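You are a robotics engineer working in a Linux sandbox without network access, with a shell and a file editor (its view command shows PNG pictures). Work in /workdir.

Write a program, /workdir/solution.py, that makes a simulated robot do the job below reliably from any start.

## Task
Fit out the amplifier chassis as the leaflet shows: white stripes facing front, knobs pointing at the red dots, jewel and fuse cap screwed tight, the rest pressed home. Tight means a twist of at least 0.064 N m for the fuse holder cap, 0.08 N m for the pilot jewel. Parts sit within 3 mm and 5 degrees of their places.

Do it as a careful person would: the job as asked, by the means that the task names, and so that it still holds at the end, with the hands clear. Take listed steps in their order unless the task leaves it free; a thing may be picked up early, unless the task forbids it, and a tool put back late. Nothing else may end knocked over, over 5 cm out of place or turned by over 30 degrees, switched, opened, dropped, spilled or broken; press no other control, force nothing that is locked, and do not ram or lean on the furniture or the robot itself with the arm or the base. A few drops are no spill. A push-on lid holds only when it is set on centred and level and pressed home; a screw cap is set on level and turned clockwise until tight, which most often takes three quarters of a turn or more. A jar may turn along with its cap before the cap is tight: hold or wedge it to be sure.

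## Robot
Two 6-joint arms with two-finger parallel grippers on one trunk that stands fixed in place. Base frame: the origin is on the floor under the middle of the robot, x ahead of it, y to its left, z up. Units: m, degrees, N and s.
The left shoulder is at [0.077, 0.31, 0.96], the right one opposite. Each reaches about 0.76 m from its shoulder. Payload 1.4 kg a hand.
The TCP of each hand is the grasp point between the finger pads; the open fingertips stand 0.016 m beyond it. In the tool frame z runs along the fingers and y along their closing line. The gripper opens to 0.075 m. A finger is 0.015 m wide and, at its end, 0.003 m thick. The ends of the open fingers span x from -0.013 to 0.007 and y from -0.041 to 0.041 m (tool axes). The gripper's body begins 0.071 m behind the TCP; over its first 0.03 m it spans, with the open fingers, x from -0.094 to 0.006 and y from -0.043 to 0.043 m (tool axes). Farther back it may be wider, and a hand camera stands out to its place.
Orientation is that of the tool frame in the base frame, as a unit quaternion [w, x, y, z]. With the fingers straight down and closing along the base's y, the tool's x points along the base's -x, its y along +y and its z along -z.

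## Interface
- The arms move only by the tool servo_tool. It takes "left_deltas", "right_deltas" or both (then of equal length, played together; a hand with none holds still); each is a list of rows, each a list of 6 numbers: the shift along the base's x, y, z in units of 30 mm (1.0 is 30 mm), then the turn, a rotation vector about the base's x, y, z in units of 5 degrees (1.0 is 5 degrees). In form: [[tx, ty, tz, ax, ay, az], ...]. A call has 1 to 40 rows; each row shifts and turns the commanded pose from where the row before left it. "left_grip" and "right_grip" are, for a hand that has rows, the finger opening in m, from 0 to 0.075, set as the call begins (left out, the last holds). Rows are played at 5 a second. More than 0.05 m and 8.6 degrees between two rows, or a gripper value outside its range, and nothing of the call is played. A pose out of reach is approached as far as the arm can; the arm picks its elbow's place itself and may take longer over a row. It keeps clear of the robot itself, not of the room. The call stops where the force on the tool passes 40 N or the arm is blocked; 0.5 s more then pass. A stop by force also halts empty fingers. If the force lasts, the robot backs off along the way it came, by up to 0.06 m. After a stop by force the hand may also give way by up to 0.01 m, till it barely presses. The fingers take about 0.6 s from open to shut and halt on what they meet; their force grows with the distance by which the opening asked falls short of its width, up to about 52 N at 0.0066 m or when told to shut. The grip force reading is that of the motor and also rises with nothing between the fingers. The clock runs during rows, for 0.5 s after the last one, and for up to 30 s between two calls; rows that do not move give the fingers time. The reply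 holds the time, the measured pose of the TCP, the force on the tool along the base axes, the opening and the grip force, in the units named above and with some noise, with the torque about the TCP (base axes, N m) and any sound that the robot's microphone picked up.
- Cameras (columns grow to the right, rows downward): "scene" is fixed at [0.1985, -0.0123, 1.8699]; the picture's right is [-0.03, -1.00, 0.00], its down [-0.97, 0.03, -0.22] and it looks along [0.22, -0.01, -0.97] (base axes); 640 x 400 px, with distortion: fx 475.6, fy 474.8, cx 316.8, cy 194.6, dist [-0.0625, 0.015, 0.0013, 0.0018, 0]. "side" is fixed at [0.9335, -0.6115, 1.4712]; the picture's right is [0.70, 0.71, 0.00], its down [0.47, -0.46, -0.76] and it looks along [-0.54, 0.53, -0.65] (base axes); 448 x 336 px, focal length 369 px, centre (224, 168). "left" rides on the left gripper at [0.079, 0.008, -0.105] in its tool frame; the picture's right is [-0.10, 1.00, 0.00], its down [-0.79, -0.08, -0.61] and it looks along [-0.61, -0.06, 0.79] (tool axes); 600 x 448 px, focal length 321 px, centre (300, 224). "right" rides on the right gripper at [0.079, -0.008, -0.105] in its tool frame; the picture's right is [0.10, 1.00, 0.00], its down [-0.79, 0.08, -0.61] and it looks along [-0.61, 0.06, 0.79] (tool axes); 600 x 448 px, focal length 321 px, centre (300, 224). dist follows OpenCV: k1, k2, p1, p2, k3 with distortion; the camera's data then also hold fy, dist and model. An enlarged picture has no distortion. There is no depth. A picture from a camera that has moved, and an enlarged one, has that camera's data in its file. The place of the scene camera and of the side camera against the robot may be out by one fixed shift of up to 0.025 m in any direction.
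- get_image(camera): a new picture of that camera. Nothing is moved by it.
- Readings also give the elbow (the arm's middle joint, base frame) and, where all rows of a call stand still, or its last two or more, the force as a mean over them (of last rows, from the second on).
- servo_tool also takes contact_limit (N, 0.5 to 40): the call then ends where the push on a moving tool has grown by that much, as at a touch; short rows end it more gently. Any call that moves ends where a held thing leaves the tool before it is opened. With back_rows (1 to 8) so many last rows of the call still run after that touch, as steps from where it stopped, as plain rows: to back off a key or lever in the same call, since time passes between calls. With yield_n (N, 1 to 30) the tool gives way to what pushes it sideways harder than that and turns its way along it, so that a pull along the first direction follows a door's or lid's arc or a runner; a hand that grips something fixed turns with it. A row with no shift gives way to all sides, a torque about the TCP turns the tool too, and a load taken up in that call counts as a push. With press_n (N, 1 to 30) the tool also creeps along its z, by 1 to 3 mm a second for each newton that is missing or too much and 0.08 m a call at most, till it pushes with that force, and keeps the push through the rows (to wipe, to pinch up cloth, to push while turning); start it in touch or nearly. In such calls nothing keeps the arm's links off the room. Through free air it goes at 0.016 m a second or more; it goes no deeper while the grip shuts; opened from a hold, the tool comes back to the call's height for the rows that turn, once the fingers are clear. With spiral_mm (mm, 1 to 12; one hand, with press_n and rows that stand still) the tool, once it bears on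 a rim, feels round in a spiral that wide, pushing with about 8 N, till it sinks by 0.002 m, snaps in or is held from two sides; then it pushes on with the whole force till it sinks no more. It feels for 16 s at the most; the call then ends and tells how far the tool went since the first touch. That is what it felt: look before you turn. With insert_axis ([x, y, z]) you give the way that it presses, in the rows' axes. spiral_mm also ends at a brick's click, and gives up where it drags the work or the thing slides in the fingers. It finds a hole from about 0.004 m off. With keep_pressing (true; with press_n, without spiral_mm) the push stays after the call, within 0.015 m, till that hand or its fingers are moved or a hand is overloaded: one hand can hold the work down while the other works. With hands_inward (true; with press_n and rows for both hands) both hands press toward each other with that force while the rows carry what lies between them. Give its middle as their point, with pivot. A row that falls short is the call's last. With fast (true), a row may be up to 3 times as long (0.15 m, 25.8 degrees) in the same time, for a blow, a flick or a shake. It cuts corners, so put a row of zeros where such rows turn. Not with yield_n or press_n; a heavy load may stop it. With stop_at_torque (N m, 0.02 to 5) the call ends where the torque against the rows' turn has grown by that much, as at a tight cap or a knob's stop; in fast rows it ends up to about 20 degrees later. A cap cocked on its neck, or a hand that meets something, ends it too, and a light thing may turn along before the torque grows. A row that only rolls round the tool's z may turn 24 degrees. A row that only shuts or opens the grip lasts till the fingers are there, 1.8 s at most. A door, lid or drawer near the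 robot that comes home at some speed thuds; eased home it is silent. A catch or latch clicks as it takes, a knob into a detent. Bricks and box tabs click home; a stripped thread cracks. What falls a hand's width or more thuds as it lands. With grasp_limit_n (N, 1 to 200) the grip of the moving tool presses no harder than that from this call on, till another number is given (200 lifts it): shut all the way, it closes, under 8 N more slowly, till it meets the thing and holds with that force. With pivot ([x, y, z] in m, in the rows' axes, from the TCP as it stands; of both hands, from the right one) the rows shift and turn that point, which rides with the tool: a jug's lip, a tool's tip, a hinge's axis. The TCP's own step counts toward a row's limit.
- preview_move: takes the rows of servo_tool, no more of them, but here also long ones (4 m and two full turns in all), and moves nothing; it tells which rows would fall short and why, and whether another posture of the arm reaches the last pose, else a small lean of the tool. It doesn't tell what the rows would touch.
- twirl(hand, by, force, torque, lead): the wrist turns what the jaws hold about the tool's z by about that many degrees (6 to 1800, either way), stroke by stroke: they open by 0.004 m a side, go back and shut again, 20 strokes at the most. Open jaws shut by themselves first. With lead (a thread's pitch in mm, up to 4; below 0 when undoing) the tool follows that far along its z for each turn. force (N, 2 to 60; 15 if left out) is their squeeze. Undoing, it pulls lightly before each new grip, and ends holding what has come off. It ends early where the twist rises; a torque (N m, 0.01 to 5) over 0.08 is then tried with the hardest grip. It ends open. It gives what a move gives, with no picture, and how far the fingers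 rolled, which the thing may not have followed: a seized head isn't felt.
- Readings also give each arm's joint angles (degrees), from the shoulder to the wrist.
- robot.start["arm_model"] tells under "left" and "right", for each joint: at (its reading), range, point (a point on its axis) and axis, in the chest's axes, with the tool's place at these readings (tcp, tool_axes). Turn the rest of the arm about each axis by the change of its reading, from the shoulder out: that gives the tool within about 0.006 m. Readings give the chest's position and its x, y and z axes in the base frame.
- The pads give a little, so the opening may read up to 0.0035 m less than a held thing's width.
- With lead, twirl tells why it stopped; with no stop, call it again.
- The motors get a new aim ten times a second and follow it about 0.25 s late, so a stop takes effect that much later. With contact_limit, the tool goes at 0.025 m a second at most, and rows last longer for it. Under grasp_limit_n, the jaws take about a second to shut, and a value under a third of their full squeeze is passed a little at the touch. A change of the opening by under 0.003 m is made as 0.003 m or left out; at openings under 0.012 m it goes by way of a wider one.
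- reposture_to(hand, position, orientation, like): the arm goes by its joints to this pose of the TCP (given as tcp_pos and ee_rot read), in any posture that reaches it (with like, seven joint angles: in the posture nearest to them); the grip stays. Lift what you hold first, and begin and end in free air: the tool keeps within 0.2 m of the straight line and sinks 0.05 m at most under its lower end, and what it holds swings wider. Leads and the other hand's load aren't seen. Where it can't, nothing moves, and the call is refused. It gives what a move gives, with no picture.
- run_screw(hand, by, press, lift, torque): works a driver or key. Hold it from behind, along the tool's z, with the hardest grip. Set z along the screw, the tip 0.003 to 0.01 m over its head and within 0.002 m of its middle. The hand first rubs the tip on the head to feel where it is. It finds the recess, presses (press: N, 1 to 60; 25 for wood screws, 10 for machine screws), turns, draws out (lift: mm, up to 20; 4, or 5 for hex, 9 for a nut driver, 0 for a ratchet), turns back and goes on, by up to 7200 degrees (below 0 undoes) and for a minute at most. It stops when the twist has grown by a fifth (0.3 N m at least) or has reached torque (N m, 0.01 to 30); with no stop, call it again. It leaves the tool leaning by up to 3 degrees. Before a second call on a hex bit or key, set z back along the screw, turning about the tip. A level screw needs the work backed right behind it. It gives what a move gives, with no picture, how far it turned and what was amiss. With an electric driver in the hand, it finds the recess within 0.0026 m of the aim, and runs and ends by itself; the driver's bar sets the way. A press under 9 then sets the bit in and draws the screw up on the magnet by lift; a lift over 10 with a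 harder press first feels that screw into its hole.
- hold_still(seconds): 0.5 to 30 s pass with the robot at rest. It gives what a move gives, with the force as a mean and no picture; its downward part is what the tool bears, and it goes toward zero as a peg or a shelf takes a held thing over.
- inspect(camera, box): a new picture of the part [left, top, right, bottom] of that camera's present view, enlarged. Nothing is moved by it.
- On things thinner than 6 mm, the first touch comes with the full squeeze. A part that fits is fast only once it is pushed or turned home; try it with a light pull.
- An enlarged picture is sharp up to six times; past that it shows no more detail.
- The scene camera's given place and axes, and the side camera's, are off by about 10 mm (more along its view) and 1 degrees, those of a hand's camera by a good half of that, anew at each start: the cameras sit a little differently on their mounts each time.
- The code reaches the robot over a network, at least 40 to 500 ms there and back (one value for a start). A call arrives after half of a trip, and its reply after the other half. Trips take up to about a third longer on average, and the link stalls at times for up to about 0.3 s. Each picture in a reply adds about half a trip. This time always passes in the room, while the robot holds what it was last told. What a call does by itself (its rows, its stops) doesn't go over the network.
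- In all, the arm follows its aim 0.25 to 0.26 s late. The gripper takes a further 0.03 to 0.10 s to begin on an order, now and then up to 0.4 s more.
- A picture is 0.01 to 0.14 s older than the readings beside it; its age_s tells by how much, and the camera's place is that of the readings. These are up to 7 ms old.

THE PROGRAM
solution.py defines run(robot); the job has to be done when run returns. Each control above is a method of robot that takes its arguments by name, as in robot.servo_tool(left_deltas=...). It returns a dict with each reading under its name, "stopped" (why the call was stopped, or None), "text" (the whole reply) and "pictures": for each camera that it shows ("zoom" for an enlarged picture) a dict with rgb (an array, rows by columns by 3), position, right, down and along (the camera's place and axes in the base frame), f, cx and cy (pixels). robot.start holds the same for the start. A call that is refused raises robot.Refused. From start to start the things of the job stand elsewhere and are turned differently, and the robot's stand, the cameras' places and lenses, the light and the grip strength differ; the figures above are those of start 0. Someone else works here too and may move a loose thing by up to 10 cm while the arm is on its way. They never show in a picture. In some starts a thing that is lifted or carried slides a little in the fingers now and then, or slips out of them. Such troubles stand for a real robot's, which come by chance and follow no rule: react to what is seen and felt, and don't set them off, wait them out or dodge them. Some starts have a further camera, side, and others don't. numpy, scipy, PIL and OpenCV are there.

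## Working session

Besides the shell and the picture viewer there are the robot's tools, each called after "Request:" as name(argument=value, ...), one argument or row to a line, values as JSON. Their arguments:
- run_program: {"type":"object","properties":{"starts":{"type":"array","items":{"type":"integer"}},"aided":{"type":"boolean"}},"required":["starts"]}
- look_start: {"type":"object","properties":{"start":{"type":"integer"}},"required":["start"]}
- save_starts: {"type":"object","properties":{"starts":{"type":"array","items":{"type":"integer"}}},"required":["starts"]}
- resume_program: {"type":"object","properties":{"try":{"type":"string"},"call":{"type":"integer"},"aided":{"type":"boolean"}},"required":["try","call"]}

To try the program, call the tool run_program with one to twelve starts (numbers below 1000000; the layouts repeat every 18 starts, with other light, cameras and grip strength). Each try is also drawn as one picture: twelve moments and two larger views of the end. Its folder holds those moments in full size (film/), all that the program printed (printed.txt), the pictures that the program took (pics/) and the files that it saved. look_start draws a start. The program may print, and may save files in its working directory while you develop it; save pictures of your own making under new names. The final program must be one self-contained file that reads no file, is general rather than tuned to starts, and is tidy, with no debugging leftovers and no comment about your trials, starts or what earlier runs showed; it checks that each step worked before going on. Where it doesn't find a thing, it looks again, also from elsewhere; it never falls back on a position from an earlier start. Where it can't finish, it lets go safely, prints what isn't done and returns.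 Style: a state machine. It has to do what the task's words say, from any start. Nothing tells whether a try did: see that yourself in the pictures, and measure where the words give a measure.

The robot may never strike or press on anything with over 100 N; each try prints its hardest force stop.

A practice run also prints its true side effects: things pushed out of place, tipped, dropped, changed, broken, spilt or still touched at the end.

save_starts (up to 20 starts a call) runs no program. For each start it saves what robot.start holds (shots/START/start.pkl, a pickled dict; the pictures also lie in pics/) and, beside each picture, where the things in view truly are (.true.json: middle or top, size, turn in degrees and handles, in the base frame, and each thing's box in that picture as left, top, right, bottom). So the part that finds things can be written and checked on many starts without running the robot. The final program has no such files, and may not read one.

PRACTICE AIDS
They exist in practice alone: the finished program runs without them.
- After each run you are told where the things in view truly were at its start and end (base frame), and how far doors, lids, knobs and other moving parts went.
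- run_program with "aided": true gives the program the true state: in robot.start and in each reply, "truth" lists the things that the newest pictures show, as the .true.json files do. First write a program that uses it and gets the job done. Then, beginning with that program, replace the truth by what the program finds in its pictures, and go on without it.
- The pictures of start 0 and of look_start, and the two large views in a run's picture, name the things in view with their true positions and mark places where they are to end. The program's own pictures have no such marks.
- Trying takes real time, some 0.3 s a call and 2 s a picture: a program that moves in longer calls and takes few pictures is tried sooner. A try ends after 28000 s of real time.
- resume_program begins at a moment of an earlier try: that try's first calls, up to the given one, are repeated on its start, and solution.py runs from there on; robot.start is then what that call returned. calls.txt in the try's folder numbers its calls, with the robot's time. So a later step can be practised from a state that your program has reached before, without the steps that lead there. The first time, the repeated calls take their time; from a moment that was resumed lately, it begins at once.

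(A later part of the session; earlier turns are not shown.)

Request:
run_program(
  starts=[184,185,186,187,188,189,190,191,192,193,194,195],
)

```text
start 184: the program ran to its end; ended at 2195 s after 1226 calls; force stops 0; side effects: none; picture: runs/054_start184/film.png
truly, at the start (base frame, m): mains fuse middle [0.463, -0.195, 0.761], turned -90.0 degrees; rectifier tube middle [0.583, 0.4, 0.801], turned -90.0 degrees; power tube middle [0.68, 0.327, 0.755], turned 169.0 degrees; power tube middle [0.503, 0.31, 0.791], turned -90.0 degrees; preamp tube middle [0.356, 0.486, 0.75], turned 130.0 degrees; preamp tube middle [0.412, 0.468, 0.75], turned 61.0 degrees; preamp tube middle [0.643, 0.446, 0.75], turned -1.0 degrees; tube shield middle [0.677, -0.228, 0.754], turned 63.0 degrees; tube shield middle [0.596, -0.167, 0.769], turned -131.0 degrees; tube shield middle [0.346, -0.366, 0.754], turned -178.0 degrees; can capacitor middle [0.503, 0.4, 0.786], turned -90.0 degrees; pilot bulb middle [0.463, -0.275, 0.76], turned -90.0 degrees; fuse holder cap middle [0.403, -0.215, 0.766], turned -90.0 degrees; pilot jewel middle [0.403, -0.3, 0.772], turned -90.0 degrees; pointer knob middle [0.525, -0.195, 0.765], turned -90.0 degrees; pointer knob middle [0.525, -0.255, 0.765], turned -90.0 degrees
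truly, at the end (base frame, m): rectifier tube middle [0.645, 0.1, 0.854], turned -90.0 degrees; power tube middle [0.645, -0.024, 0.844], turned -90.0 degrees; power tube middle [0.645, 0.038, 0.844], turned -90.0 degrees; preamp tube middle [0.583, 0.07, 0.829], turned 133.0 degrees; preamp tube middle [0.583, 0.007, 0.829], turned 134.0 degrees; preamp tube middle [0.583, -0.056, 0.829], turned -166.0 degrees; tube shield middle [0.583, -0.056, 0.83], turned 159.0 degrees; tube shield middle [0.583, 0.007, 0.83], turned -144.0 degrees; tube shield middle [0.583, 0.07, 0.83], turned 145.0 degrees; can capacitor middle [0.573, 0.175, 0.839], turned -89.0 degrees; pilot bulb middle [0.523, 0.125, 0.812], turned -94.0 degrees; fuse holder cap middle [0.517, 0.2, 0.812], turned -34.0 degrees; pilot jewel middle [0.523, 0.125, 0.818], turned -103.0 degrees; pointer knob middle [0.525, -0.086, 0.81], turned -91.0 degrees; pointer knob middle [0.525, -0.024, 0.81], turned -91.0 degrees; pointer knob middle [0.526, 0.038, 0.81], turned -91.0 degrees
The chassis is fitted out.

start 185: the program ran to its end; ended at 2795 s after 1449 calls; force stops 0; side effects: none; picture: runs/054_start185/film.png
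truly, at the start (base frame, m): mains fuse middle [0.463, -0.195, 0.761], turned -90.0 degrees; rectifier tube middle [0.583, 0.4, 0.801], turned -90.0 degrees; power tube middle [0.583, 0.31, 0.791], turned -90.0 degrees; power tube middle [0.503, 0.31, 0.791], turned -90.0 degrees; preamp tube middle [0.575, 0.479, 0.75], turned 130.0 degrees; preamp tube middle [0.332, 0.346, 0.75], turned -91.0 degrees; preamp tube middle [0.447, 0.478, 0.75], turned 139.0 degrees; tube shield middle [0.652, -0.201, 0.762], turned 74.0 degrees; tube shield middle [0.585, -0.228, 0.77], turned -68.0 degrees; tube shield middle [0.601, -0.384, 0.754], turned 1.0 degrees; can capacitor middle [0.503, 0.4, 0.786], turned -90.0 degrees; pilot bulb middle [0.463, -0.275, 0.76], turned -90.0 degrees; fuse holder cap middle [0.422, -0.205, 0.766], turned 18.0 degrees; pilot jewel middle [0.403, -0.3, 0.772], turned -90.0 degrees; pointer knob middle [0.525, -0.195, 0.765], turned -90.0 degrees; pointer knob middle [0.513, -0.262, 0.765], turned 127.0 degrees
truly, at the end (base frame, m): rectifier tube middle [0.645, 0.1, 0.854], turned -90.0 degrees; power tube middle [0.645, -0.024, 0.844], turned -90.0 degrees; power tube middle [0.645, 0.038, 0.844], turned -90.0 degrees; preamp tube middle [0.583, 0.007, 0.829], turned -156.0 degrees; preamp tube middle [0.624, 0.064, 0.808], turned -80.0 degrees; preamp tube middle [0.583, 0.07, 0.829], turned 70.0 degrees; tube shield middle [0.652, -0.201, 0.762], turned 74.0 degrees; tube shield middle [0.585, -0.228, 0.77], turned -68.0 degrees; tube shield middle [0.601, -0.384, 0.754], turned 1.0 degrees; can capacitor middle [0.503, 0.4, 0.786], turned -90.0 degrees; fuse holder cap middle [0.422, -0.205, 0.766], turned 18.0 degrees; pilot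 jewel middle [0.403, -0.3, 0.772], turned -90.0 degrees; pointer knob middle [0.525, -0.195, 0.765], turned -90.0 degrees; pointer knob middle [0.513, -0.262, 0.765], turned 127.0 degrees; pointer knob middle [0.525, -0.315, 0.765], turned -90.0 degrees
Not done: preamp tube, tube shield, tube shield, tube shield, pilot bulb, mains fuse, can capacitor, pilot jewel, fuse holder cap, pointer knob, pointer knob, pointer knob

start 186: the program ran to its end; ended at 2205 s after 1232 calls; force stops 0; side effects: none; picture: runs/054_start186/film.png
truly, at the start (base frame, m): mains fuse middle [0.463, -0.145, 0.761], turned -90.0 degrees; rectifier tube middle [0.585, 0.529, 0.758], turned 179.0 degrees; power tube middle [0.682, 0.386, 0.755], turned 87.0 degrees; power tube middle [0.489, 0.357, 0.791], turned -91.0 degrees; preamp tube middle [0.398, 0.511, 0.75], turned -4.0 degrees; preamp tube middle [0.482, 0.516, 0.75], turned 147.0 degrees; preamp tube middle [0.32, 0.346, 0.75], turned 162.0 degrees; tube shield middle [0.636, -0.146, 0.766], turned -1.0 degrees; tube shield middle [0.585, -0.219, 0.77], turned -141.0 degrees; tube shield middle [0.499, -0.32, 0.754], turned 178.0 degrees; can capacitor middle [0.491, 0.447, 0.786], turned -91.0 degrees; pilot bulb middle [0.463, -0.225, 0.76], turned -90.0 degrees; fuse holder cap middle [0.403, -0.165, 0.766], turned -90.0 degrees; pilot jewel middle [0.403, -0.25, 0.772], turned -90.0 degrees; pointer knob middle [0.529, -0.158, 0.765], turned -31.0 degrees; pointer knob middle [0.525, -0.205, 0.765], turned -90.0 degrees
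truly, at the end (base frame, m): rectifier tube middle [0.645, 0.15, 0.854], turned -90.0 degrees; power tube middle [0.645, 0.026, 0.844], turned -90.0 degrees; power tube middle [0.645, 0.088, 0.844], turned -90.0 degrees; preamp tube middle [0.583, -0.006, 0.829], turned -136.0 degrees; preamp tube middle [0.583, 0.12, 0.829], turned -131.0 degrees; preamp tube middle [0.583, 0.057, 0.829], turned -169.0 degrees; tube shield middle [0.583, -0.006, 0.83], turned 136.0 degrees; tube shield middle [0.583, 0.12, 0.83], turned 114.0 degrees; tube shield middle [0.583, 0.057, 0.83], turned 175.0 degrees; can capacitor middle [0.573, 0.225, 0.839], turned -90.0 degrees; fuse holder cap middle [0.517, 0.25, 0.812], turned -45.0 degrees; pilot jewel middle [0.523, 0.175, 0.818], turned -47.0 degrees; pointer knob middle [0.525, 0.026, 0.81], turned -91.0 degrees; pointer knob middle [0.525, -0.036, 0.81], turned -91.0 degrees; pointer knob middle [0.525, 0.088, 0.81], turned -91.0 degrees
The chassis is fitted out.

start 187: the program ran to its end; ended at 1960 s after 1210 calls; force stops 0; side effects: none; picture: runs/054_start187/film.png
truly, at the start (base frame, m): mains fuse middle [0.446, -0.205, 0.761], turned -88.0 degrees; rectifier tube middle [0.547, 0.485, 0.758], turned 176.0 degrees; power tube middle [0.674, 0.332, 0.755], turned 146.0 degrees; power tube middle [0.486, 0.305, 0.791], turned -88.0 degrees; preamp tube middle [0.4, 0.483, 0.75], turned 27.0 degrees; preamp tube middle [0.395, 0.347, 0.779], turned -88.0 degrees; preamp tube middle [0.397, 0.287, 0.779], turned -88.0 degrees; tube shield middle [0.668, -0.202, 0.753], turned 171.0 degrees; tube shield middle [0.626, -0.176, 0.763], turned 63.0 degrees; tube shield middle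 [0.557, -0.452, 0.754], turned -57.0 degrees; can capacitor middle [0.483, 0.395, 0.786], turned -88.0 degrees; pilot bulb middle [0.45, -0.285, 0.76], turned -88.0 degrees; fuse holder cap middle [0.398, -0.213, 0.766], turned 160.0 degrees; pilot jewel middle [0.391, -0.312, 0.772], turned -88.0 degrees; pointer knob middle [0.509, -0.202, 0.765], turned -88.0 degrees; pointer knob middle [0.496, -0.249, 0.765], turned 60.0 degrees
truly, at the end (base frame, m): rectifier tube middle [0.645, 0.1, 0.854], turned -90.0 degrees; power tube middle [0.645, -0.024, 0.844], turned -89.0 degrees; power tube middle [0.645, 0.038, 0.844], turned -89.0 degrees; preamp tube middle [0.583, -0.056, 0.829], turned 176.0 degrees; preamp tube middle [0.583, 0.007, 0.829], turned -72.0 degrees; preamp tube middle [0.583, 0.07, 0.829], turned -38.0 degrees; tube shield middle [0.583, -0.056, 0.83], turned -166.0 degrees; tube shield middle [0.583, 0.007, 0.83], turned 54.0 degrees; tube shield middle [0.583, 0.07, 0.83], turned -154.0 degrees; can capacitor middle [0.573, 0.175, 0.839], turned -90.0 degrees; fuse holder cap middle [0.517, 0.2, 0.812], turned -144.0 degrees; pilot jewel middle [0.523, 0.125, 0.818], turned 17.0 degrees; pointer knob middle [0.525, -0.024, 0.81], turned -90.0 degrees; pointer knob middle [0.525, -0.086, 0.81], turned -89.0 degrees; pointer knob middle [0.525, 0.038, 0.81], turned -91.0 degrees
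The chassis is fitted out.

start 188: the program ran to its end; ended at 2076 s after 1139 calls; force stops 0; side effects: none; picture: runs/054_start188/film.png
truly, at the start (base frame, m): mains fuse middle [0.463, -0.192, 0.761], turned -90.0 degrees; rectifier tube middle [0.583, 0.4, 0.801], turned -90.0 degrees; power tube middle [0.669, 0.333, 0.755], turned -36.0 degrees; power tube middle [0.503, 0.31, 0.791], turned -90.0 degrees; preamp tube middle [0.591, 0.485, 0.75], turned 127.0 degrees; preamp tube middle [0.373, 0.465, 0.75], turned 104.0 degrees; preamp tube middle [0.538, 0.488, 0.75], turned -162.0 degrees; tube shield middle [0.62, -0.206, 0.769], turned 129.0 degrees; tube shield middle [0.675, -0.247, 0.754], turned 23.0 degrees; tube shield middle [0.515, -0.412, 0.754], turned 60.0 degrees; can capacitor middle [0.503, 0.4, 0.786], turned -90.0 degrees; pilot bulb middle [0.462, -0.272, 0.76], turned -90.0 degrees; fuse holder cap middle [0.402, -0.212, 0.766], turned -90.0 degrees; pilot jewel middle [0.402, -0.297, 0.772], turned -90.0 degrees; pointer knob middle [0.525, -0.193, 0.765], turned -90.0 degrees; pointer knob middle [0.525, -0.253, 0.765], turned -90.0 degrees
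truly, at the end (base frame, m): rectifier tube middle [0.645, 0.1, 0.854], turned -90.0 degrees; power tube middle [0.645, -0.024, 0.844], turned -90.0 degrees; power tube middle [0.645, 0.038, 0.844], turned -90.0 degrees; preamp tube middle [0.583, -0.056, 0.829], turned 171.0 degrees; preamp tube middle [0.583, 0.07, 0.829], turned 146.0 degrees; preamp tube middle [0.583, 0.007, 0.829], turned -150.0 degrees; tube shield middle [0.583, 0.07, 0.83], turned -178.0 degrees; tube shield middle [0.583, -0.056, 0.83], turned 169.0 degrees; tube shield middle [0.583, 0.007, 0.83], turned 106.0 degrees; can capacitor middle [0.573, 0.175, 0.839], turned -90.0 degrees; fuse holder cap middle [0.517, 0.2, 0.812], turned -36.0 degrees; pilot jewel middle [0.523, 0.125, 0.818], turned -95.0 degrees; pointer knob middle [0.525, -0.086, 0.81], turned -91.0 degrees; pointer knob middle [0.525, -0.024, 0.81], turned -91.0 degrees; pointer knob middle [0.525, 0.038, 0.81], turned -91.0 degrees
The chassis is fitted out.

start 189: the program ran to its end; ended at 2286 s after 1056 calls; force stops 0; side effects: none; picture: runs/054_start189/film.png
truly, at the start (base frame, m): mains fuse middle [0.463, -0.245, 0.761], turned -90.0 degrees; rectifier tube middle [0.531, 0.471, 0.758], turned 164.0 degrees; power tube middle [0.656, 0.306, 0.756], turned 114.0 degrees; power tube middle [0.503, 0.26, 0.791], turned -90.0 degrees; preamp tube middle [0.543, 0.408, 0.75], turned 88.0 degrees; preamp tube middle [0.377, 0.435, 0.75], turned 26.0 degrees; preamp tube middle [0.586, 0.43, 0.75], turned 94.0 degrees; tube shield middle [0.673, -0.212, 0.754], turned -174.0 degrees; tube shield middle [0.67, -0.302, 0.754], turned -115.0 degrees; tube shield middle [0.368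, -0.431, 0.754], turned -56.0 degrees; can capacitor middle [0.503, 0.35, 0.786], turned -90.0 degrees; pilot bulb middle [0.463, -0.325, 0.76], turned -90.0 degrees; fuse holder cap middle [0.42, -0.248, 0.766], turned 5.0 degrees; pilot jewel middle [0.427, -0.333, 0.767], turned -45.0 degrees; pointer knob middle [0.525, -0.245, 0.765], turned -90.0 degrees; pointer knob middle [0.525, -0.305, 0.765], turned -90.0 degrees
truly, at the end (base frame, m): rectifier tube middle [0.645, 0.05, 0.854], turned -90.0 degrees; power tube middle [0.645, -0.074, 0.844], turned -90.0 degrees; power tube middle [0.645, -0.012, 0.844], turned -89.0 degrees; preamp tube middle [0.583, -0.106, 0.829], turned 125.0 degrees; preamp tube middle [0.583, 0.02, 0.829], turned 164.0 degrees; preamp tube middle [0.583, -0.043, 0.829], turned -174.0 degrees; tube shield middle [0.582, -0.108, 0.838], turned -85.0 degrees; tube shield middle [0.583, -0.043, 0.83], turned -177.0 degrees; tube shield middle [0.583, 0.02, 0.83], turned 176.0 degrees; can capacitor middle [0.503, 0.35, 0.786], turned -90.0 degrees; pilot bulb middle [0.463, -0.325, 0.76], turned -90.0 degrees; fuse holder cap middle [0.42, -0.248, 0.766], turned 5.0 degrees; pilot jewel middle [0.427, -0.333, 0.767], turned -45.0 degrees; pointer knob middle [0.525, -0.245, 0.765], turned -90.0 degrees; pointer knob middle [0.525, -0.305, 0.765], turned -90.0 degrees; pointer knob middle [0.525, -0.365, 0.765], turned -90.0 degrees
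Not done: tube shield, pilot bulb, mains fuse, can capacitor, pilot jewel, fuse holder cap, pointer knob, pointer knob, pointer knob

start 190: the program ran to its end; ended at 2092 s after 1308 calls; force stops 0; side effects: none; picture: runs/054_start190/film.png
truly, at the start (base frame, m): mains fuse middle [0.463, -0.195, 0.761], turned -90.0 degrees; rectifier tube middle [0.611, 0.515, 0.759], turned 77.0 degrees; power tube middle [0.656, 0.267, 0.755], turned -55.0 degrees; power tube middle [0.503, 0.31, 0.791], turned -90.0 degrees; preamp tube middle [0.339, 0.358, 0.75], turned -90.0 degrees; preamp tube middle [0.469, 0.482, 0.75], turned -130.0 degrees; preamp tube middle [0.369, 0.462, 0.75], turned 179.0 degrees; tube shield middle [0.682, -0.169, 0.754], turned -116.0 degrees; tube shield middle [0.603, -0.148, 0.754], turned 92.0 degrees; tube shield middle [0.58, -0.335, 0.769], turned 137.0 degrees; can capacitor middle [0.503, 0.4, 0.786], turned -90.0 degrees; pilot bulb middle [0.463, -0.275, 0.76], turned -90.0 degrees; fuse holder cap middle [0.384, -0.215, 0.766], turned -27.0 degrees; pilot jewel middle [0.407, -0.314, 0.768], turned 36.0 degrees; pointer knob middle [0.525, -0.195, 0.765], turned -90.0 degrees; pointer knob middle [0.525, -0.255, 0.765], turned -90.0 degrees
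truly, at the end (base frame, m): rectifier tube middle [0.645, 0.1, 0.854], turned -90.0 degrees; power tube middle [0.645, -0.024, 0.844], turned -91.0 degrees; power tube middle [0.645, 0.038, 0.844], turned -89.0 degrees; preamp tube middle [0.583, -0.056, 0.829], turned 93.0 degrees; preamp tube middle [0.583, 0.07, 0.829], turned 175.0 degrees; preamp tube middle [0.583, 0.007, 0.829], turned -136.0 degrees; tube shield middle [0.583, 0.007, 0.83], turned 129.0 degrees; tube shield middle [0.583, -0.056, 0.83], turned 12.0 degrees; tube shield middle [0.583, 0.07, 0.83], turned -173.0 degrees; can capacitor middle [0.573, 0.175, 0.839], turned -90.0 degrees; fuse holder cap middle [0.517, 0.2, 0.812], turned 28.0 degrees; pilot jewel middle [0.523, 0.125, 0.818], turned -177.0 degrees; pointer knob middle [0.525, -0.086, 0.81], turned -91.0 degrees; pointer knob middle [0.525, -0.024, 0.81], turned -91.0 degrees; pointer knob middle [0.525, 0.038, 0.81], turned -91.0 degrees
The chassis is fitted out.

start 191: the program ran to its end; ended at 2197 s after 1224 calls; force stops 0; side effects: none; picture: runs/054_start191/film.png
truly, at the start (base frame, m): rectifier tube middle [0.583, 0.3, 0.801], turned -90.0 degrees; power tube middle [0.671, 0.213, 0.755], turned 180.0 degrees; power tube middle [0.503, 0.21, 0.791], turned -90.0 degrees; preamp tube middle [0.537, 0.376, 0.75], turned -135.0 degrees; preamp tube middle [0.468, 0.388, 0.75], turned 76.0 degrees; preamp tube middle [0.383, 0.364, 0.75], turned 100.0 degrees; tube shield middle [0.665, -0.357, 0.754], turned -138.0 degrees; tube shield middle [0.657, -0.308, 0.753], turned -86.0 degrees; tube shield middle [0.327, -0.424, 0.761], turned -142.0 degrees; can capacitor middle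 [0.503, 0.3, 0.786], turned -90.0 degrees; pilot bulb middle [0.463, -0.375, 0.76], turned -90.0 degrees; fuse holder cap middle [0.403, -0.315, 0.766], turned -90.0 degrees; pilot jewel middle [0.389, -0.385, 0.767], turned -115.0 degrees; pointer knob middle [0.525, -0.295, 0.765], turned -90.0 degrees; pointer knob middle [0.525, -0.355, 0.765], turned -90.0 degrees; pointer knob middle [0.521, -0.398, 0.765], turned 73.0 degrees
truly, at the end (base frame, m): rectifier tube middle [0.645, 0.0, 0.854], turned -90.0 degrees; power tube middle [0.645, -0.124, 0.844], turned -91.0 degrees; power tube middle [0.645, -0.062, 0.844], turned -91.0 degrees; preamp tube middle [0.583, -0.156, 0.829], turned -82.0 degrees; preamp tube middle [0.583, -0.03, 0.829], turned 171.0 degrees; preamp tube middle [0.583, -0.093, 0.829], turned 165.0 degrees; tube shield middle [0.583, -0.03, 0.83], turned 104.0 degrees; tube shield middle [0.583, -0.156, 0.83], turned -142.0 degrees; tube shield middle [0.583, -0.093, 0.83], turned -168.0 degrees; can capacitor middle [0.573, 0.075, 0.839], turned -90.0 degrees; pilot bulb middle [0.523, 0.025, 0.812], turned 170.0 degrees; fuse holder cap middle [0.517, 0.1, 0.812], turned 14.0 degrees; pilot jewel middle [0.523, 0.025, 0.818], turned 178.0 degrees; pointer knob middle [0.525, -0.062, 0.81], turned -91.0 degrees; pointer knob middle [0.525, -0.124, 0.81], turned -91.0 degrees; pointer knob middle [0.525, -0.186, 0.81], turned -90.0 degrees
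The chassis is fitted out.

start 192: the program ran to its end; ended at 2218 s after 1209 calls; force stops 0; side effects: none; picture: runs/054_start192/film.png
truly, at the start (base frame, m): rectifier tube middle [0.568, 0.299, 0.801], turned -89.0 degrees; power tube middle [0.68, 0.229, 0.755], turned -6.0 degrees; power tube middle [0.49, 0.207, 0.791], turned -89.0 degrees; preamp tube middle [0.502, 0.379, 0.75], turned 45.0 degrees; preamp tube middle [0.392, 0.378, 0.75], turned -27.0 degrees; preamp tube middle [0.322, 0.253, 0.75], turned 77.0 degrees; tube shield middle [0.683, -0.355, 0.754], turned 135.0 degrees; tube shield middle [0.605, -0.346, 0.77], turned -168.0 degrees; tube shield middle [0.342, -0.295, 0.77], turned -171.0 degrees; can capacitor middle [0.488, 0.297, 0.786], turned -89.0 degrees; pilot bulb middle [0.453, -0.377, 0.76], turned -88.0 degrees; fuse holder cap middle [0.391, -0.319, 0.766], turned -88.0 degrees; pilot jewel middle [0.393, -0.404, 0.772], turned -88.0 degrees; pointer knob middle [0.513, -0.295, 0.765], turned -88.0 degrees; pointer knob middle [0.514, -0.355, 0.765], turned -88.0 degrees; pointer knob middle [0.507, -0.425, 0.765], turned 14.0 degrees
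truly, at the end (base frame, m): rectifier tube middle [0.645, 0.0, 0.854], turned -90.0 degrees; power tube middle [0.645, -0.124, 0.844], turned -90.0 degrees; power tube middle [0.645, -0.062, 0.844], turned -91.0 degrees; preamp tube middle [0.583, -0.03, 0.829], turned 104.0 degrees; preamp tube middle [0.583, -0.093, 0.829], turned 136.0 degrees; preamp tube middle [0.583, -0.156, 0.829], turned 178.0 degrees; tube shield middle [0.583, -0.156, 0.83], turned -89.0 degrees; tube shield middle [0.583, -0.093, 0.83], turned 133.0 degrees; tube shield middle [0.583, -0.03, 0.83], turned -138.0 degrees; can capacitor middle [0.573, 0.075, 0.839], turned -90.0 degrees; fuse holder cap middle [0.517, 0.1, 0.812], turned -105.0 degrees; pilot jewel middle [0.523, 0.025, 0.818], turned -88.0 degrees; pointer knob middle [0.525, -0.062, 0.81], turned -91.0 degrees; pointer knob middle [0.525, -0.124, 0.81], turned -90.0 degrees; pointer knob middle [0.525, -0.186, 0.81], turned -90.0 degrees
The chassis is fitted out.

start 193: the program ran to its end; ended at 1995 s after 1262 calls; force stops 0; side effects: none; picture: runs/054_start193/film.png
truly, at the start (base frame, m): mains fuse middle [0.463, -0.195, 0.761], turned -90.0 degrees; rectifier tube middle [0.451, 0.47, 0.758], turned -4.0 degrees; power tube middle [0.665, 0.356, 0.755], turned -175.0 degrees; power tube middle [0.508, 0.311, 0.791], turned -87.0 degrees; preamp tube middle [0.367, 0.465, 0.75], turned 151.0 degrees; preamp tube middle [0.416, 0.351, 0.779], turned -87.0 degrees; preamp tube middle [0.325, 0.303, 0.75], turned -141.0 degrees; tube shield middle [0.649, -0.26, 0.754], turned -87.0 degrees; tube shield middle [0.659, -0.185, 0.754], turned -74.0 degrees; tube shield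 middle [0.574, -0.324, 0.77], turned 132.0 degrees; can capacitor middle [0.503, 0.401, 0.786], turned -87.0 degrees; fuse holder cap middle [0.403, -0.215, 0.766], turned -90.0 degrees; pilot jewel middle [0.403, -0.3, 0.772], turned -90.0 degrees; pointer knob middle [0.525, -0.195, 0.765], turned -90.0 degrees; pointer knob middle [0.506, -0.248, 0.765], turned 6.0 degrees; pointer knob middle [0.525, -0.315, 0.765], turned -90.0 degrees
truly, at the end (base frame, m): rectifier tube middle [0.645, 0.1, 0.854], turned -90.0 degrees; power tube middle [0.645, -0.024, 0.844], turned -91.0 degrees; power tube middle [0.645, 0.038, 0.844], turned -90.0 degrees; preamp tube middle [0.583, 0.007, 0.829], turned 151.0 degrees; preamp tube middle [0.583, 0.07, 0.829], turned -61.0 degrees; preamp tube middle [0.583, -0.056, 0.829], turned -144.0 degrees; tube shield middle [0.583, 0.007, 0.83], turned 142.0 degrees; tube shield middle [0.583, -0.056, 0.83], turned 178.0 degrees; tube shield middle [0.583, 0.07, 0.83], turned 165.0 degrees; can capacitor middle [0.573, 0.175, 0.839], turned -90.0 degrees; fuse holder cap middle [0.517, 0.2, 0.812], turned -34.0 degrees; pilot jewel middle [0.523, 0.125, 0.818], turned 14.0 degrees; pointer knob middle [0.525, -0.024, 0.81], turned -90.0 degrees; pointer knob middle [0.525, -0.086, 0.81], turned -91.0 degrees; pointer knob middle [0.525, 0.038, 0.81], turned -91.0 degrees
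The chassis is fitted out.

start 194: the program ran to its end; ended at 1913 s after 1238 calls; force stops 0; side effects: none; picture: runs/054_start194/film.png
truly, at the start (base frame, m): mains fuse middle [0.463, -0.195, 0.761], turned -90.0 degrees; rectifier tube middle [0.395, 0.481, 0.758], turned -10.0 degrees; power tube middle [0.648, 0.305, 0.755], turned 165.0 degrees; power tube middle [0.483, 0.297, 0.791], turned -90.0 degrees; preamp tube middle [0.573, 0.464, 0.75], turned 179.0 degrees; preamp tube middle [0.394, 0.342, 0.779], turned -90.0 degrees; preamp tube middle [0.393, 0.282, 0.779], turned -90.0 degrees; tube shield middle [0.652, -0.255, 0.753], turned -30.0 degrees; tube shield middle [0.595, -0.208, 0.77], turned 103.0 degrees; tube shield middle [0.637, -0.333, 0.768], turned -77.0 degrees; can capacitor middle [0.484, 0.387, 0.786], turned -90.0 degrees; pilot bulb middle [0.463, -0.275, 0.76], turned -90.0 degrees; fuse holder cap middle [0.403, -0.215, 0.766], turned -90.0 degrees; pilot jewel middle [0.403, -0.3, 0.772], turned -90.0 degrees; pointer knob middle [0.525, -0.195, 0.765], turned -90.0 degrees; pointer knob middle [0.525, -0.255, 0.765], turned -90.0 degrees
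truly, at the end (base frame, m): rectifier tube middle [0.645, 0.1, 0.854], turned -90.0 degrees; power tube middle [0.645, -0.024, 0.844], turned -89.0 degrees; power tube middle [0.645, 0.038, 0.844], turned -90.0 degrees; preamp tube middle [0.583, 0.007, 0.829], turned -152.0 degrees; preamp tube middle [0.583, -0.056, 0.829], turned -72.0 degrees; preamp tube middle [0.583, 0.07, 0.829], turned -49.0 degrees; tube shield middle [0.583, -0.056, 0.83], turned -163.0 degrees; tube shield middle [0.583, 0.007, 0.83], turned 155.0 degrees; tube shield middle [0.583, 0.07, 0.83], turned 152.0 degrees; can capacitor middle [0.573, 0.175, 0.839], turned -91.0 degrees; pilot bulb middle [0.523, 0.125, 0.812], turned -7.0 degrees; fuse holder cap middle [0.517, 0.2, 0.812], turned -35.0 degrees; pilot jewel middle [0.523, 0.125, 0.818], turned 13.0 degrees; pointer knob middle [0.525, -0.086, 0.81], turned -91.0 degrees; pointer knob middle [0.525, -0.024, 0.81], turned -91.0 degrees; pointer knob middle [0.525, 0.038, 0.81], turned -91.0 degrees
The chassis is fitted out.

start 195: the program ran to its end; ended at 1829 s after 1149 calls; force stops 0; side effects: none; picture: runs/054_start195/film.png
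truly, at the start (base frame, m): mains fuse middle [0.449, -0.207, 0.761], turned -87.0 degrees; rectifier tube middle [0.39, 0.478, 0.758], turned -3.0 degrees; power tube middle [0.583, 0.31, 0.791], turned -90.0 degrees; power tube middle [0.503, 0.31, 0.791], turned -90.0 degrees; preamp tube middle [0.324, 0.427, 0.75], turned 170.0 degrees; preamp tube middle [0.474, 0.478, 0.75], turned 117.0 degrees; preamp tube middle [0.413, 0.295, 0.779], turned -90.0 degrees; tube shield middle [0.601, -0.217, 0.77], turned -2.0 degrees; tube shield middle [0.578, -0.259, 0.787], turned -87.0 degrees; tube shield middle [0.625, -0.417, 0.754], turned 107.0 degrees; can capacitor middle [0.503, 0.4, 0.786], turned -90.0 degrees; pilot bulb middle [0.454, -0.286, 0.76], turned -87.0 degrees; fuse holder cap middle [0.391, -0.23, 0.766], turned -87.0 degrees; pilot jewel middle [0.396, -0.315, 0.772], turned -87.0 degrees; pointer knob middle [0.512, -0.203, 0.765], turned -87.0 degrees; pointer knob middle [0.515, -0.263, 0.765], turned -87.0 degrees
truly, at the end (base frame, m): rectifier tube middle [0.645, 0.1, 0.854], turned -90.0 degrees; power tube middle [0.645, -0.024, 0.844], turned -90.0 degrees; power tube middle [0.645, 0.038, 0.844], turned -90.0 degrees; preamp tube middle [0.583, 0.007, 0.829], turned -158.0 degrees; preamp tube middle [0.583, -0.056, 0.829], turned 78.0 degrees; preamp tube middle [0.583, 0.07, 0.829], turned -156.0 degrees; tube shield middle [0.583, 0.007, 0.83], turned 164.0 degrees; tube shield middle [0.583, 0.07, 0.83], turned -86.0 degrees; tube shield middle [0.583, -0.056, 0.83], turned -84.0 degrees; can capacitor middle [0.573, 0.175, 0.839], turned -89.0 degrees; fuse holder cap middle [0.517, 0.2, 0.812], turned -34.0 degrees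; pilot jewel middle [0.523, 0.125, 0.818], turned -26.0 degrees; pointer knob middle [0.525, 0.038, 0.81], turned -91.0 degrees; pointer knob middle [0.525, -0.024, 0.81], turned -91.0 degrees; pointer knob middle [0.525, -0.086, 0.81], turned -92.0 degrees
The chassis is fitted out.
```

```bash
cd /workdir; ls runs/054_start185 runs/054_start185/film; ls runs/054_start185/pics | wc -l; head -c 1500 runs/054_start185/calls.txt; wc runs/054_start185/calls.txt
```

```text
runs/054_start185:
calls.txt
film
film.png
pics
printed.txt
solution.py

runs/054_start185/film:
00_0s.png
01_58s.png
02_141s.png
03_226s.png
04_354s.png
05_574s.png
06_980s.png
07_1213s.png
08_1498s.png
09_1851s.png
10_2281s.png
11_2795s.png
1168
1 3.4 s servo_tool
2 7.3 s servo_tool
3 7.5 s inspect
4 7.9 s inspect
5 8.2 s inspect
6 8.5 s inspect
7 8.8 s inspect
8 9.2 s inspect
9 10.0 s inspect
10 10.3 s inspect
11 10.6 s inspect
12 10.9 s inspect
13 17.2 s servo_tool
14 17.4 s inspect
15 19.8 s servo_tool
16 20.0 s inspect
17 22.1 s servo_tool
18 22.3 s inspect
19 25.1 s servo_tool
20 25.3 s inspect
21 28.3 s servo_tool
22 28.6 s inspect
23 32.0 s servo_tool
24 32.2 s inspect
25 35.0 s servo_tool
26 35.2 s inspect
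27 38.2 s servo_tool
28 38.5 s inspect
29 42.2 s servo_tool
30 42.4 s inspect
31 47.1 s servo_tool
32 53.1 s servo_tool
33 53.3 s inspect
34 55.4 s servo_tool
35 55.6 s inspect
36 58.0 s servo_tool
37 58.2 s inspect
38 60.8 s servo_tool
39 61.0 s inspect
40 64.6 s servo_tool
41 64.8 s inspect
42 70.2 s servo_tool
43 70.5 s inspect
44 74.3 s servo_tool
45 74.5 s inspect
46 77.3 s servo_tool
47 77.5 s inspect
48 79.9 s servo_tool
49 80.1 s inspect
50 85.4 s servo_tool
51 85.6 s inspect
52 85.9 s inspect
53 86.3 s inspect
54 86.7 s inspect
55 87.0 s inspect
56 87.3 s inspect
57 87.6 s inspect
58 117.9 s inspect
59 122.3 s servo_tool
60 122.5 s inspect
61 124.1 s servo_tool
62 125.3 s servo_tool
63 126.4 s servo_tool
64 127.5 s servo_tool
65 128.5 s servo_tool
66 129.4 s servo_tool
67 130.7 s servo_tool
68 132.1 s servo_tool
69 135.5 s servo_tool
70 140.6 s servo_tool
71 140.8 s inspect
72 141.1 s inspect
73 141.5 s inspect
74 143.2 s servo_tool
75 144.3 s servo_tool
76 145.4 s servo_tool
77 146.5 s servo_tool
 1449  5796 33008 runs/054_start185/calls.txt
```

View /workdir/runs/054_start185/film.png

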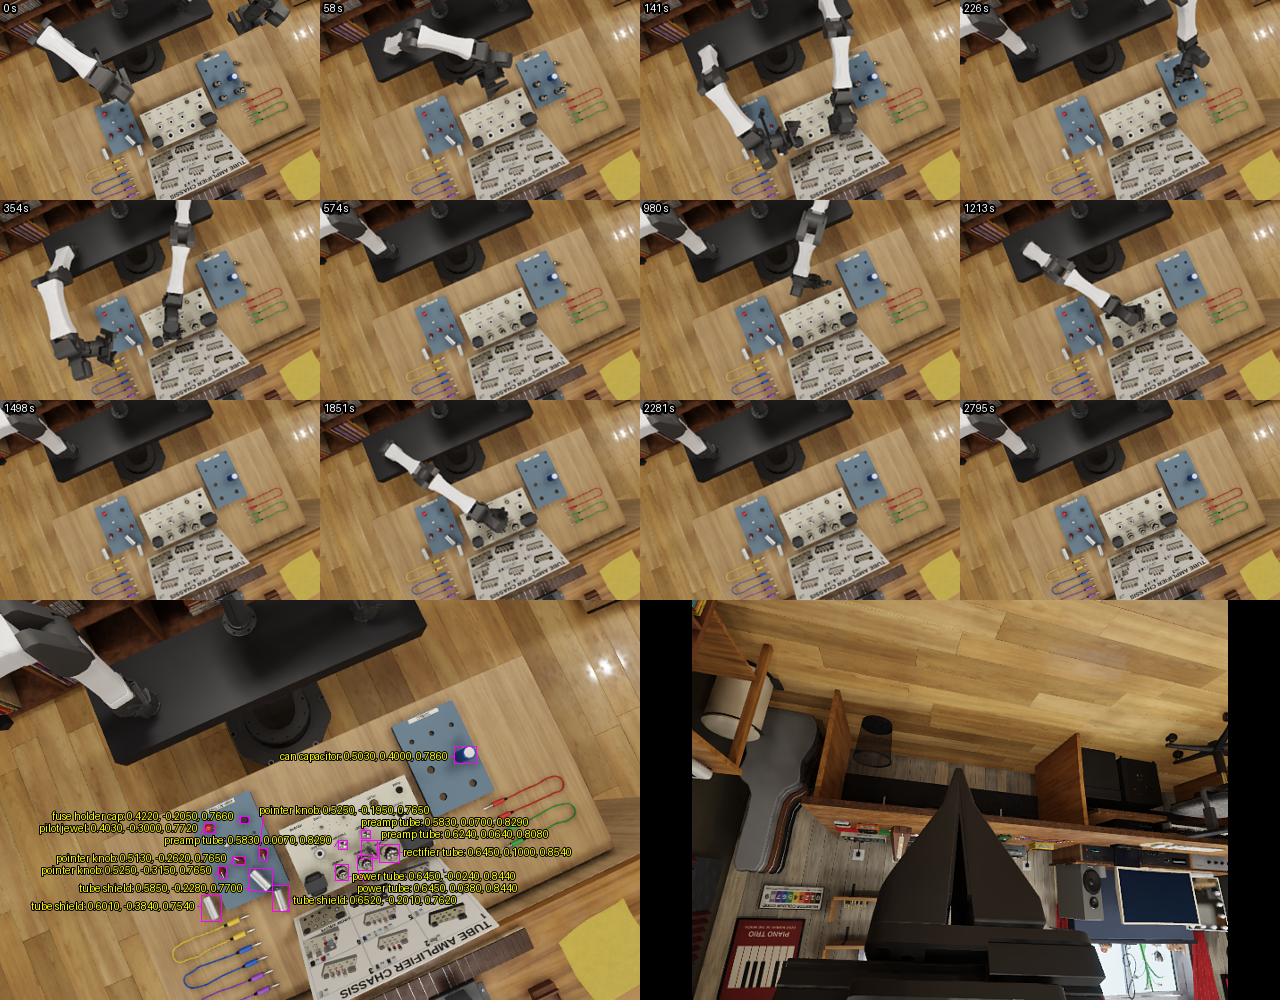

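View /workdir/runs/054_start189/film.png

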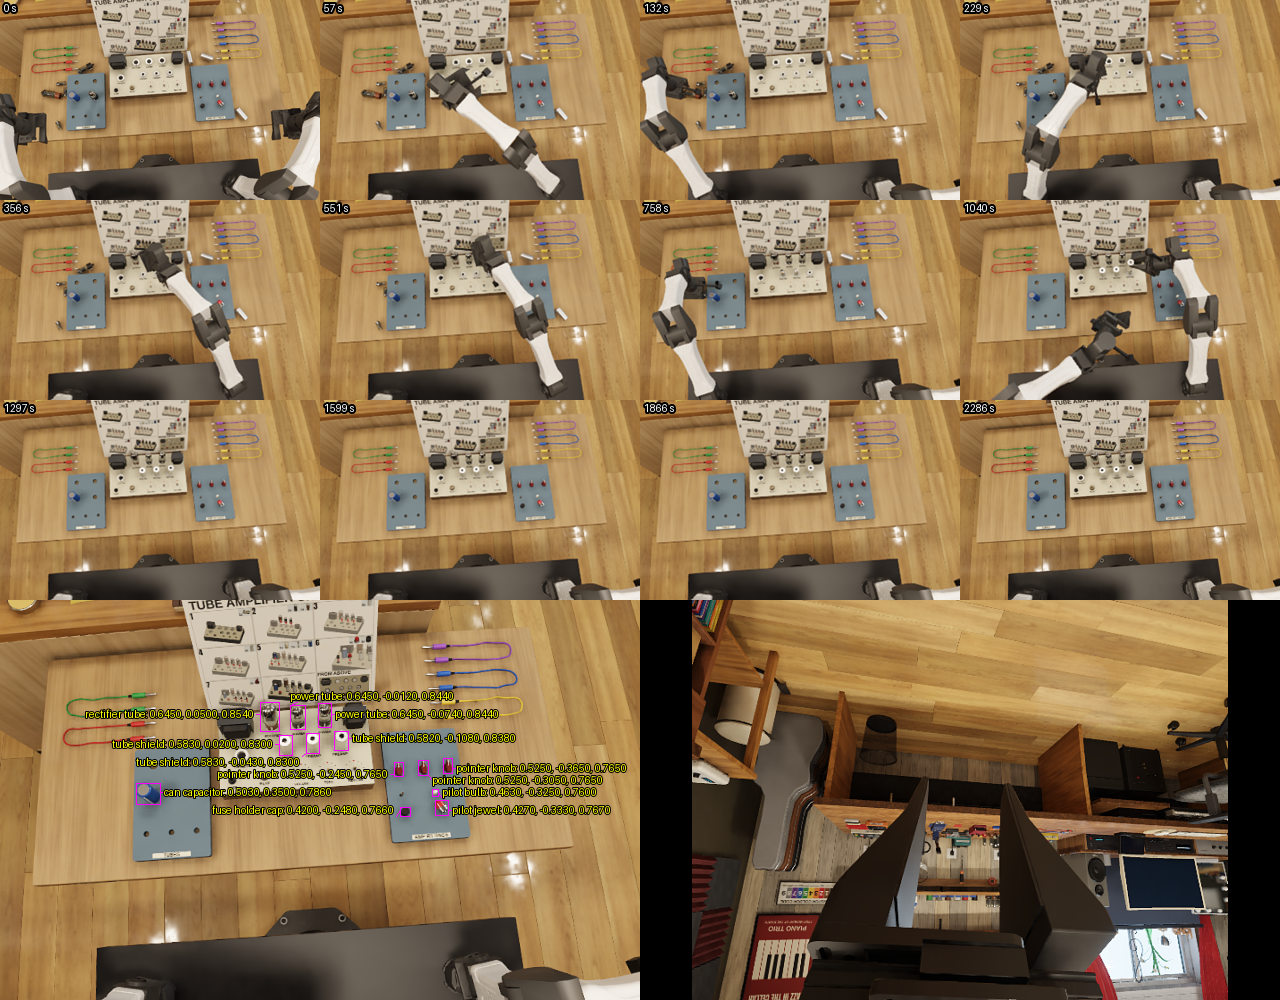

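```bash
cd /workdir; ls runs/054_start189/pics | sed -n '1,6p'; awk '$2>990 && $2<1320' runs/054_start189/calls.txt | awk '{printf "%s:%s%s ", $1,$2,($4=="inspect"?"i":($4=="servo_tool"?"":$4))}' | fold -w 200; ls dev | tr '\n' ' '; cat dev/mont.py
```

```text
000_left.json
000_left.png
000_right.json
000_right.png
000_scene.json
000_scene.png
578:990.9 579:991.9 580:992.9 581:994.3 582:996.5 583:998.7 584:1000.9 585:1003.1 586:1004.1 587:1005.5 588:1011.0 589:1012.0reposture_to 590:1012.2i 591:1012.6i 592:1013.0i 593:1013.4i 594:1013.9i 59
5:1014.3i 596:1020.8 597:1021.1i 598:1023.1 599:1024.3 600:1025.5 601:1026.7 602:1028.1 603:1029.5 604:1034.7 605:1040.4 606:1040.6i 607:1041.1i 608:1041.6i 609:1043.3 610:1044.5 611:1045.7 612:1047.0
 613:1054.6 614:1056.0 615:1057.4 616:1058.8 617:1060.2 618:1061.4 619:1062.8 620:1064.2 621:1065.4 622:1067.0 623:1068.4 624:1069.8 625:1070.1i 626:1070.5i 627:1073.2 628:1075.5 629:1077.7 630:1080.0
 631:1082.2 632:1083.2reposture_to 633:1084.6 634:1086.0 635:1087.2 636:1088.2 637:1089.2 638:1090.6 639:1092.7 640:1093.0i 641:1093.5i 642:1099.5 643:1100.5reposture_to 644:1105.3 645:1106.3reposture
_to 646:1106.6i 647:1107.1i 648:1107.5i 649:1107.9i 650:1108.3i 651:1108.7i 652:1112.1i 653:1113.0i 654:1113.4i 655:1113.8i 656:1114.2i 657:1114.6i 658:1115.0i 659:1137.8 660:1138.1i 661:1145.5 662:11
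46.5reposture_to 663:1152.8 664:1153.1i 665:1154.9i 666:1161.5 667:1162.5reposture_to 668:1168.6 669:1168.9i 670:1176.0 671:1177.0reposture_to 672:1183.3 673:1183.6i 674:1191.1 675:1192.1reposture_to 
676:1196.4 677:1196.7i 678:1202.1 679:1203.1reposture_to 680:1206.8 681:1207.0i 682:1211.3 683:1212.3reposture_to 684:1219.1 685:1219.4i 686:1221.4i 687:1229.8 688:1230.1i 689:1237.5 690:1238.5repostu
re_to 691:1243.3 692:1244.3reposture_to 693:1247.7 694:1248.0i 695:1253.6 696:1254.6reposture_to 697:1260.6 698:1260.8i 699:1268.1 700:1269.0reposture_to 701:1272.1 702:1272.4i 703:1275.5 704:1276.5re
posture_to 705:1280.2 706:1280.5i 707:1285.7 708:1286.7reposture_to 709:1290.9 710:1291.2i 711:1297.2 712:1298.2reposture_to 713:1303.0 714:1303.3i 715:1309.1 716:1310.1reposture_to 717:1316.0 718:131
6.2i ang.py as0.py as1.py b0.py base0.py bench.pkl bench_new.pkl bench_old.pkl build.py cal0.py cal1.py cal2.py ch.py cl.py cmpb.py data.py dr.py dr1.py dr2.py drops.py dropsum.py e1.py e2.py e3.py e4.py e5.py e_1.py e_2.py e_3.py ed.py f0.py f1.py f2.py f3.py f4.py f5.py f6.py f7.py far.py final_041.py final_053_candidate.py final_054.py fits0.pkl fr0.py fr1.py fr2.py fu.py g0.py g1.py geo0.py geo1.py hs.pkl hs.py ink_a.npy ink_b.npy jac.py k0.py k1.py kin0.py kn.py kn2.py kn3.py ld.py lint.py ln.py ln2.py ln3.py loc0.py log.py m_cal.py m_cal2.py m_cal3.py m_survey.py mock.out mock.py mock_a.out mont.py one_shield.py only.py ortho0.py ortho_a.npy ortho_b.npy p0.py p1.py pd1.py plot.py pops.py pr0.py pr1.py pr2.py q1.py re1.py rec.py s0.py scen.py seen.py sh.py sh2.pkl sh2.py sh3.py sl.py sol.py sol_old.py src_031 src_033 src_035 src_038 src_039 src_041 st.py st0.py st1.py st2.py st3.py st4.py stats.pkl t0.py t1.py t118.py t118b.py t2.py t3.py tl.py tmpl0.py tmpl1.py tr.py tr.sh v v1.py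 v2.py v3.py warp.npy x1.py x10.py x11.py x12.py x13.py x14.py x15.py x2.py x3.py x4.py x5.py x6.py x7.py x8.py x9.py x_base.py x_drift.py x_feel.py x_roll.py import sys,cv2,glob,numpy as np
def mont(ims,cols,w=None,out='/workdir/dev/v/a.png',labels=None):
    w=w or ims[0].shape[1]
    o=[]
    for i,im in enumerate(ims):
        im=cv2.resize(im,(w,int(im.shape[0]*w/im.shape[1])),interpolation=cv2.INTER_AREA if im.shape[1]>w else cv2.INTER_CUBIC)
        if im.ndim==2: im=cv2.cvtColor(im,cv2.COLOR_GRAY2BGR)
        if labels: cv2.putText(im,str(labels[i]),(4,16),0,0.5,(0,255,255),1,cv2.LINE_AA)
        o.append(im)
    h=max(i.shape[0] for i in o); o=[np.pad(i,((0,h-i.shape[0]),(0,0),(0,0))) for i in o]
    while len(o)%cols: o.append(np.zeros_like(o[0]))
    cv2.imwrite(out,np.vstack([np.hstack(o[i:i+cols]) for i in range(0,len(o),cols)]))
if __name__=='__main__':
    d=glob.glob(f'/workdir/runs/{sys.argv[1]}*')[0]; cols=int(sys.argv[2]); w=int(sys.argv[3])
    fs=[sorted(glob.glob(f'{d}/pics/{int(n):03d}_*.png'))[0] for n in sys.argv[4:]]
    mont([cv2.imread(f)[::-1,::-1].copy() for f in fs],cols,w,labels=[f.split('/')[-1][:-4] for f in fs])
```

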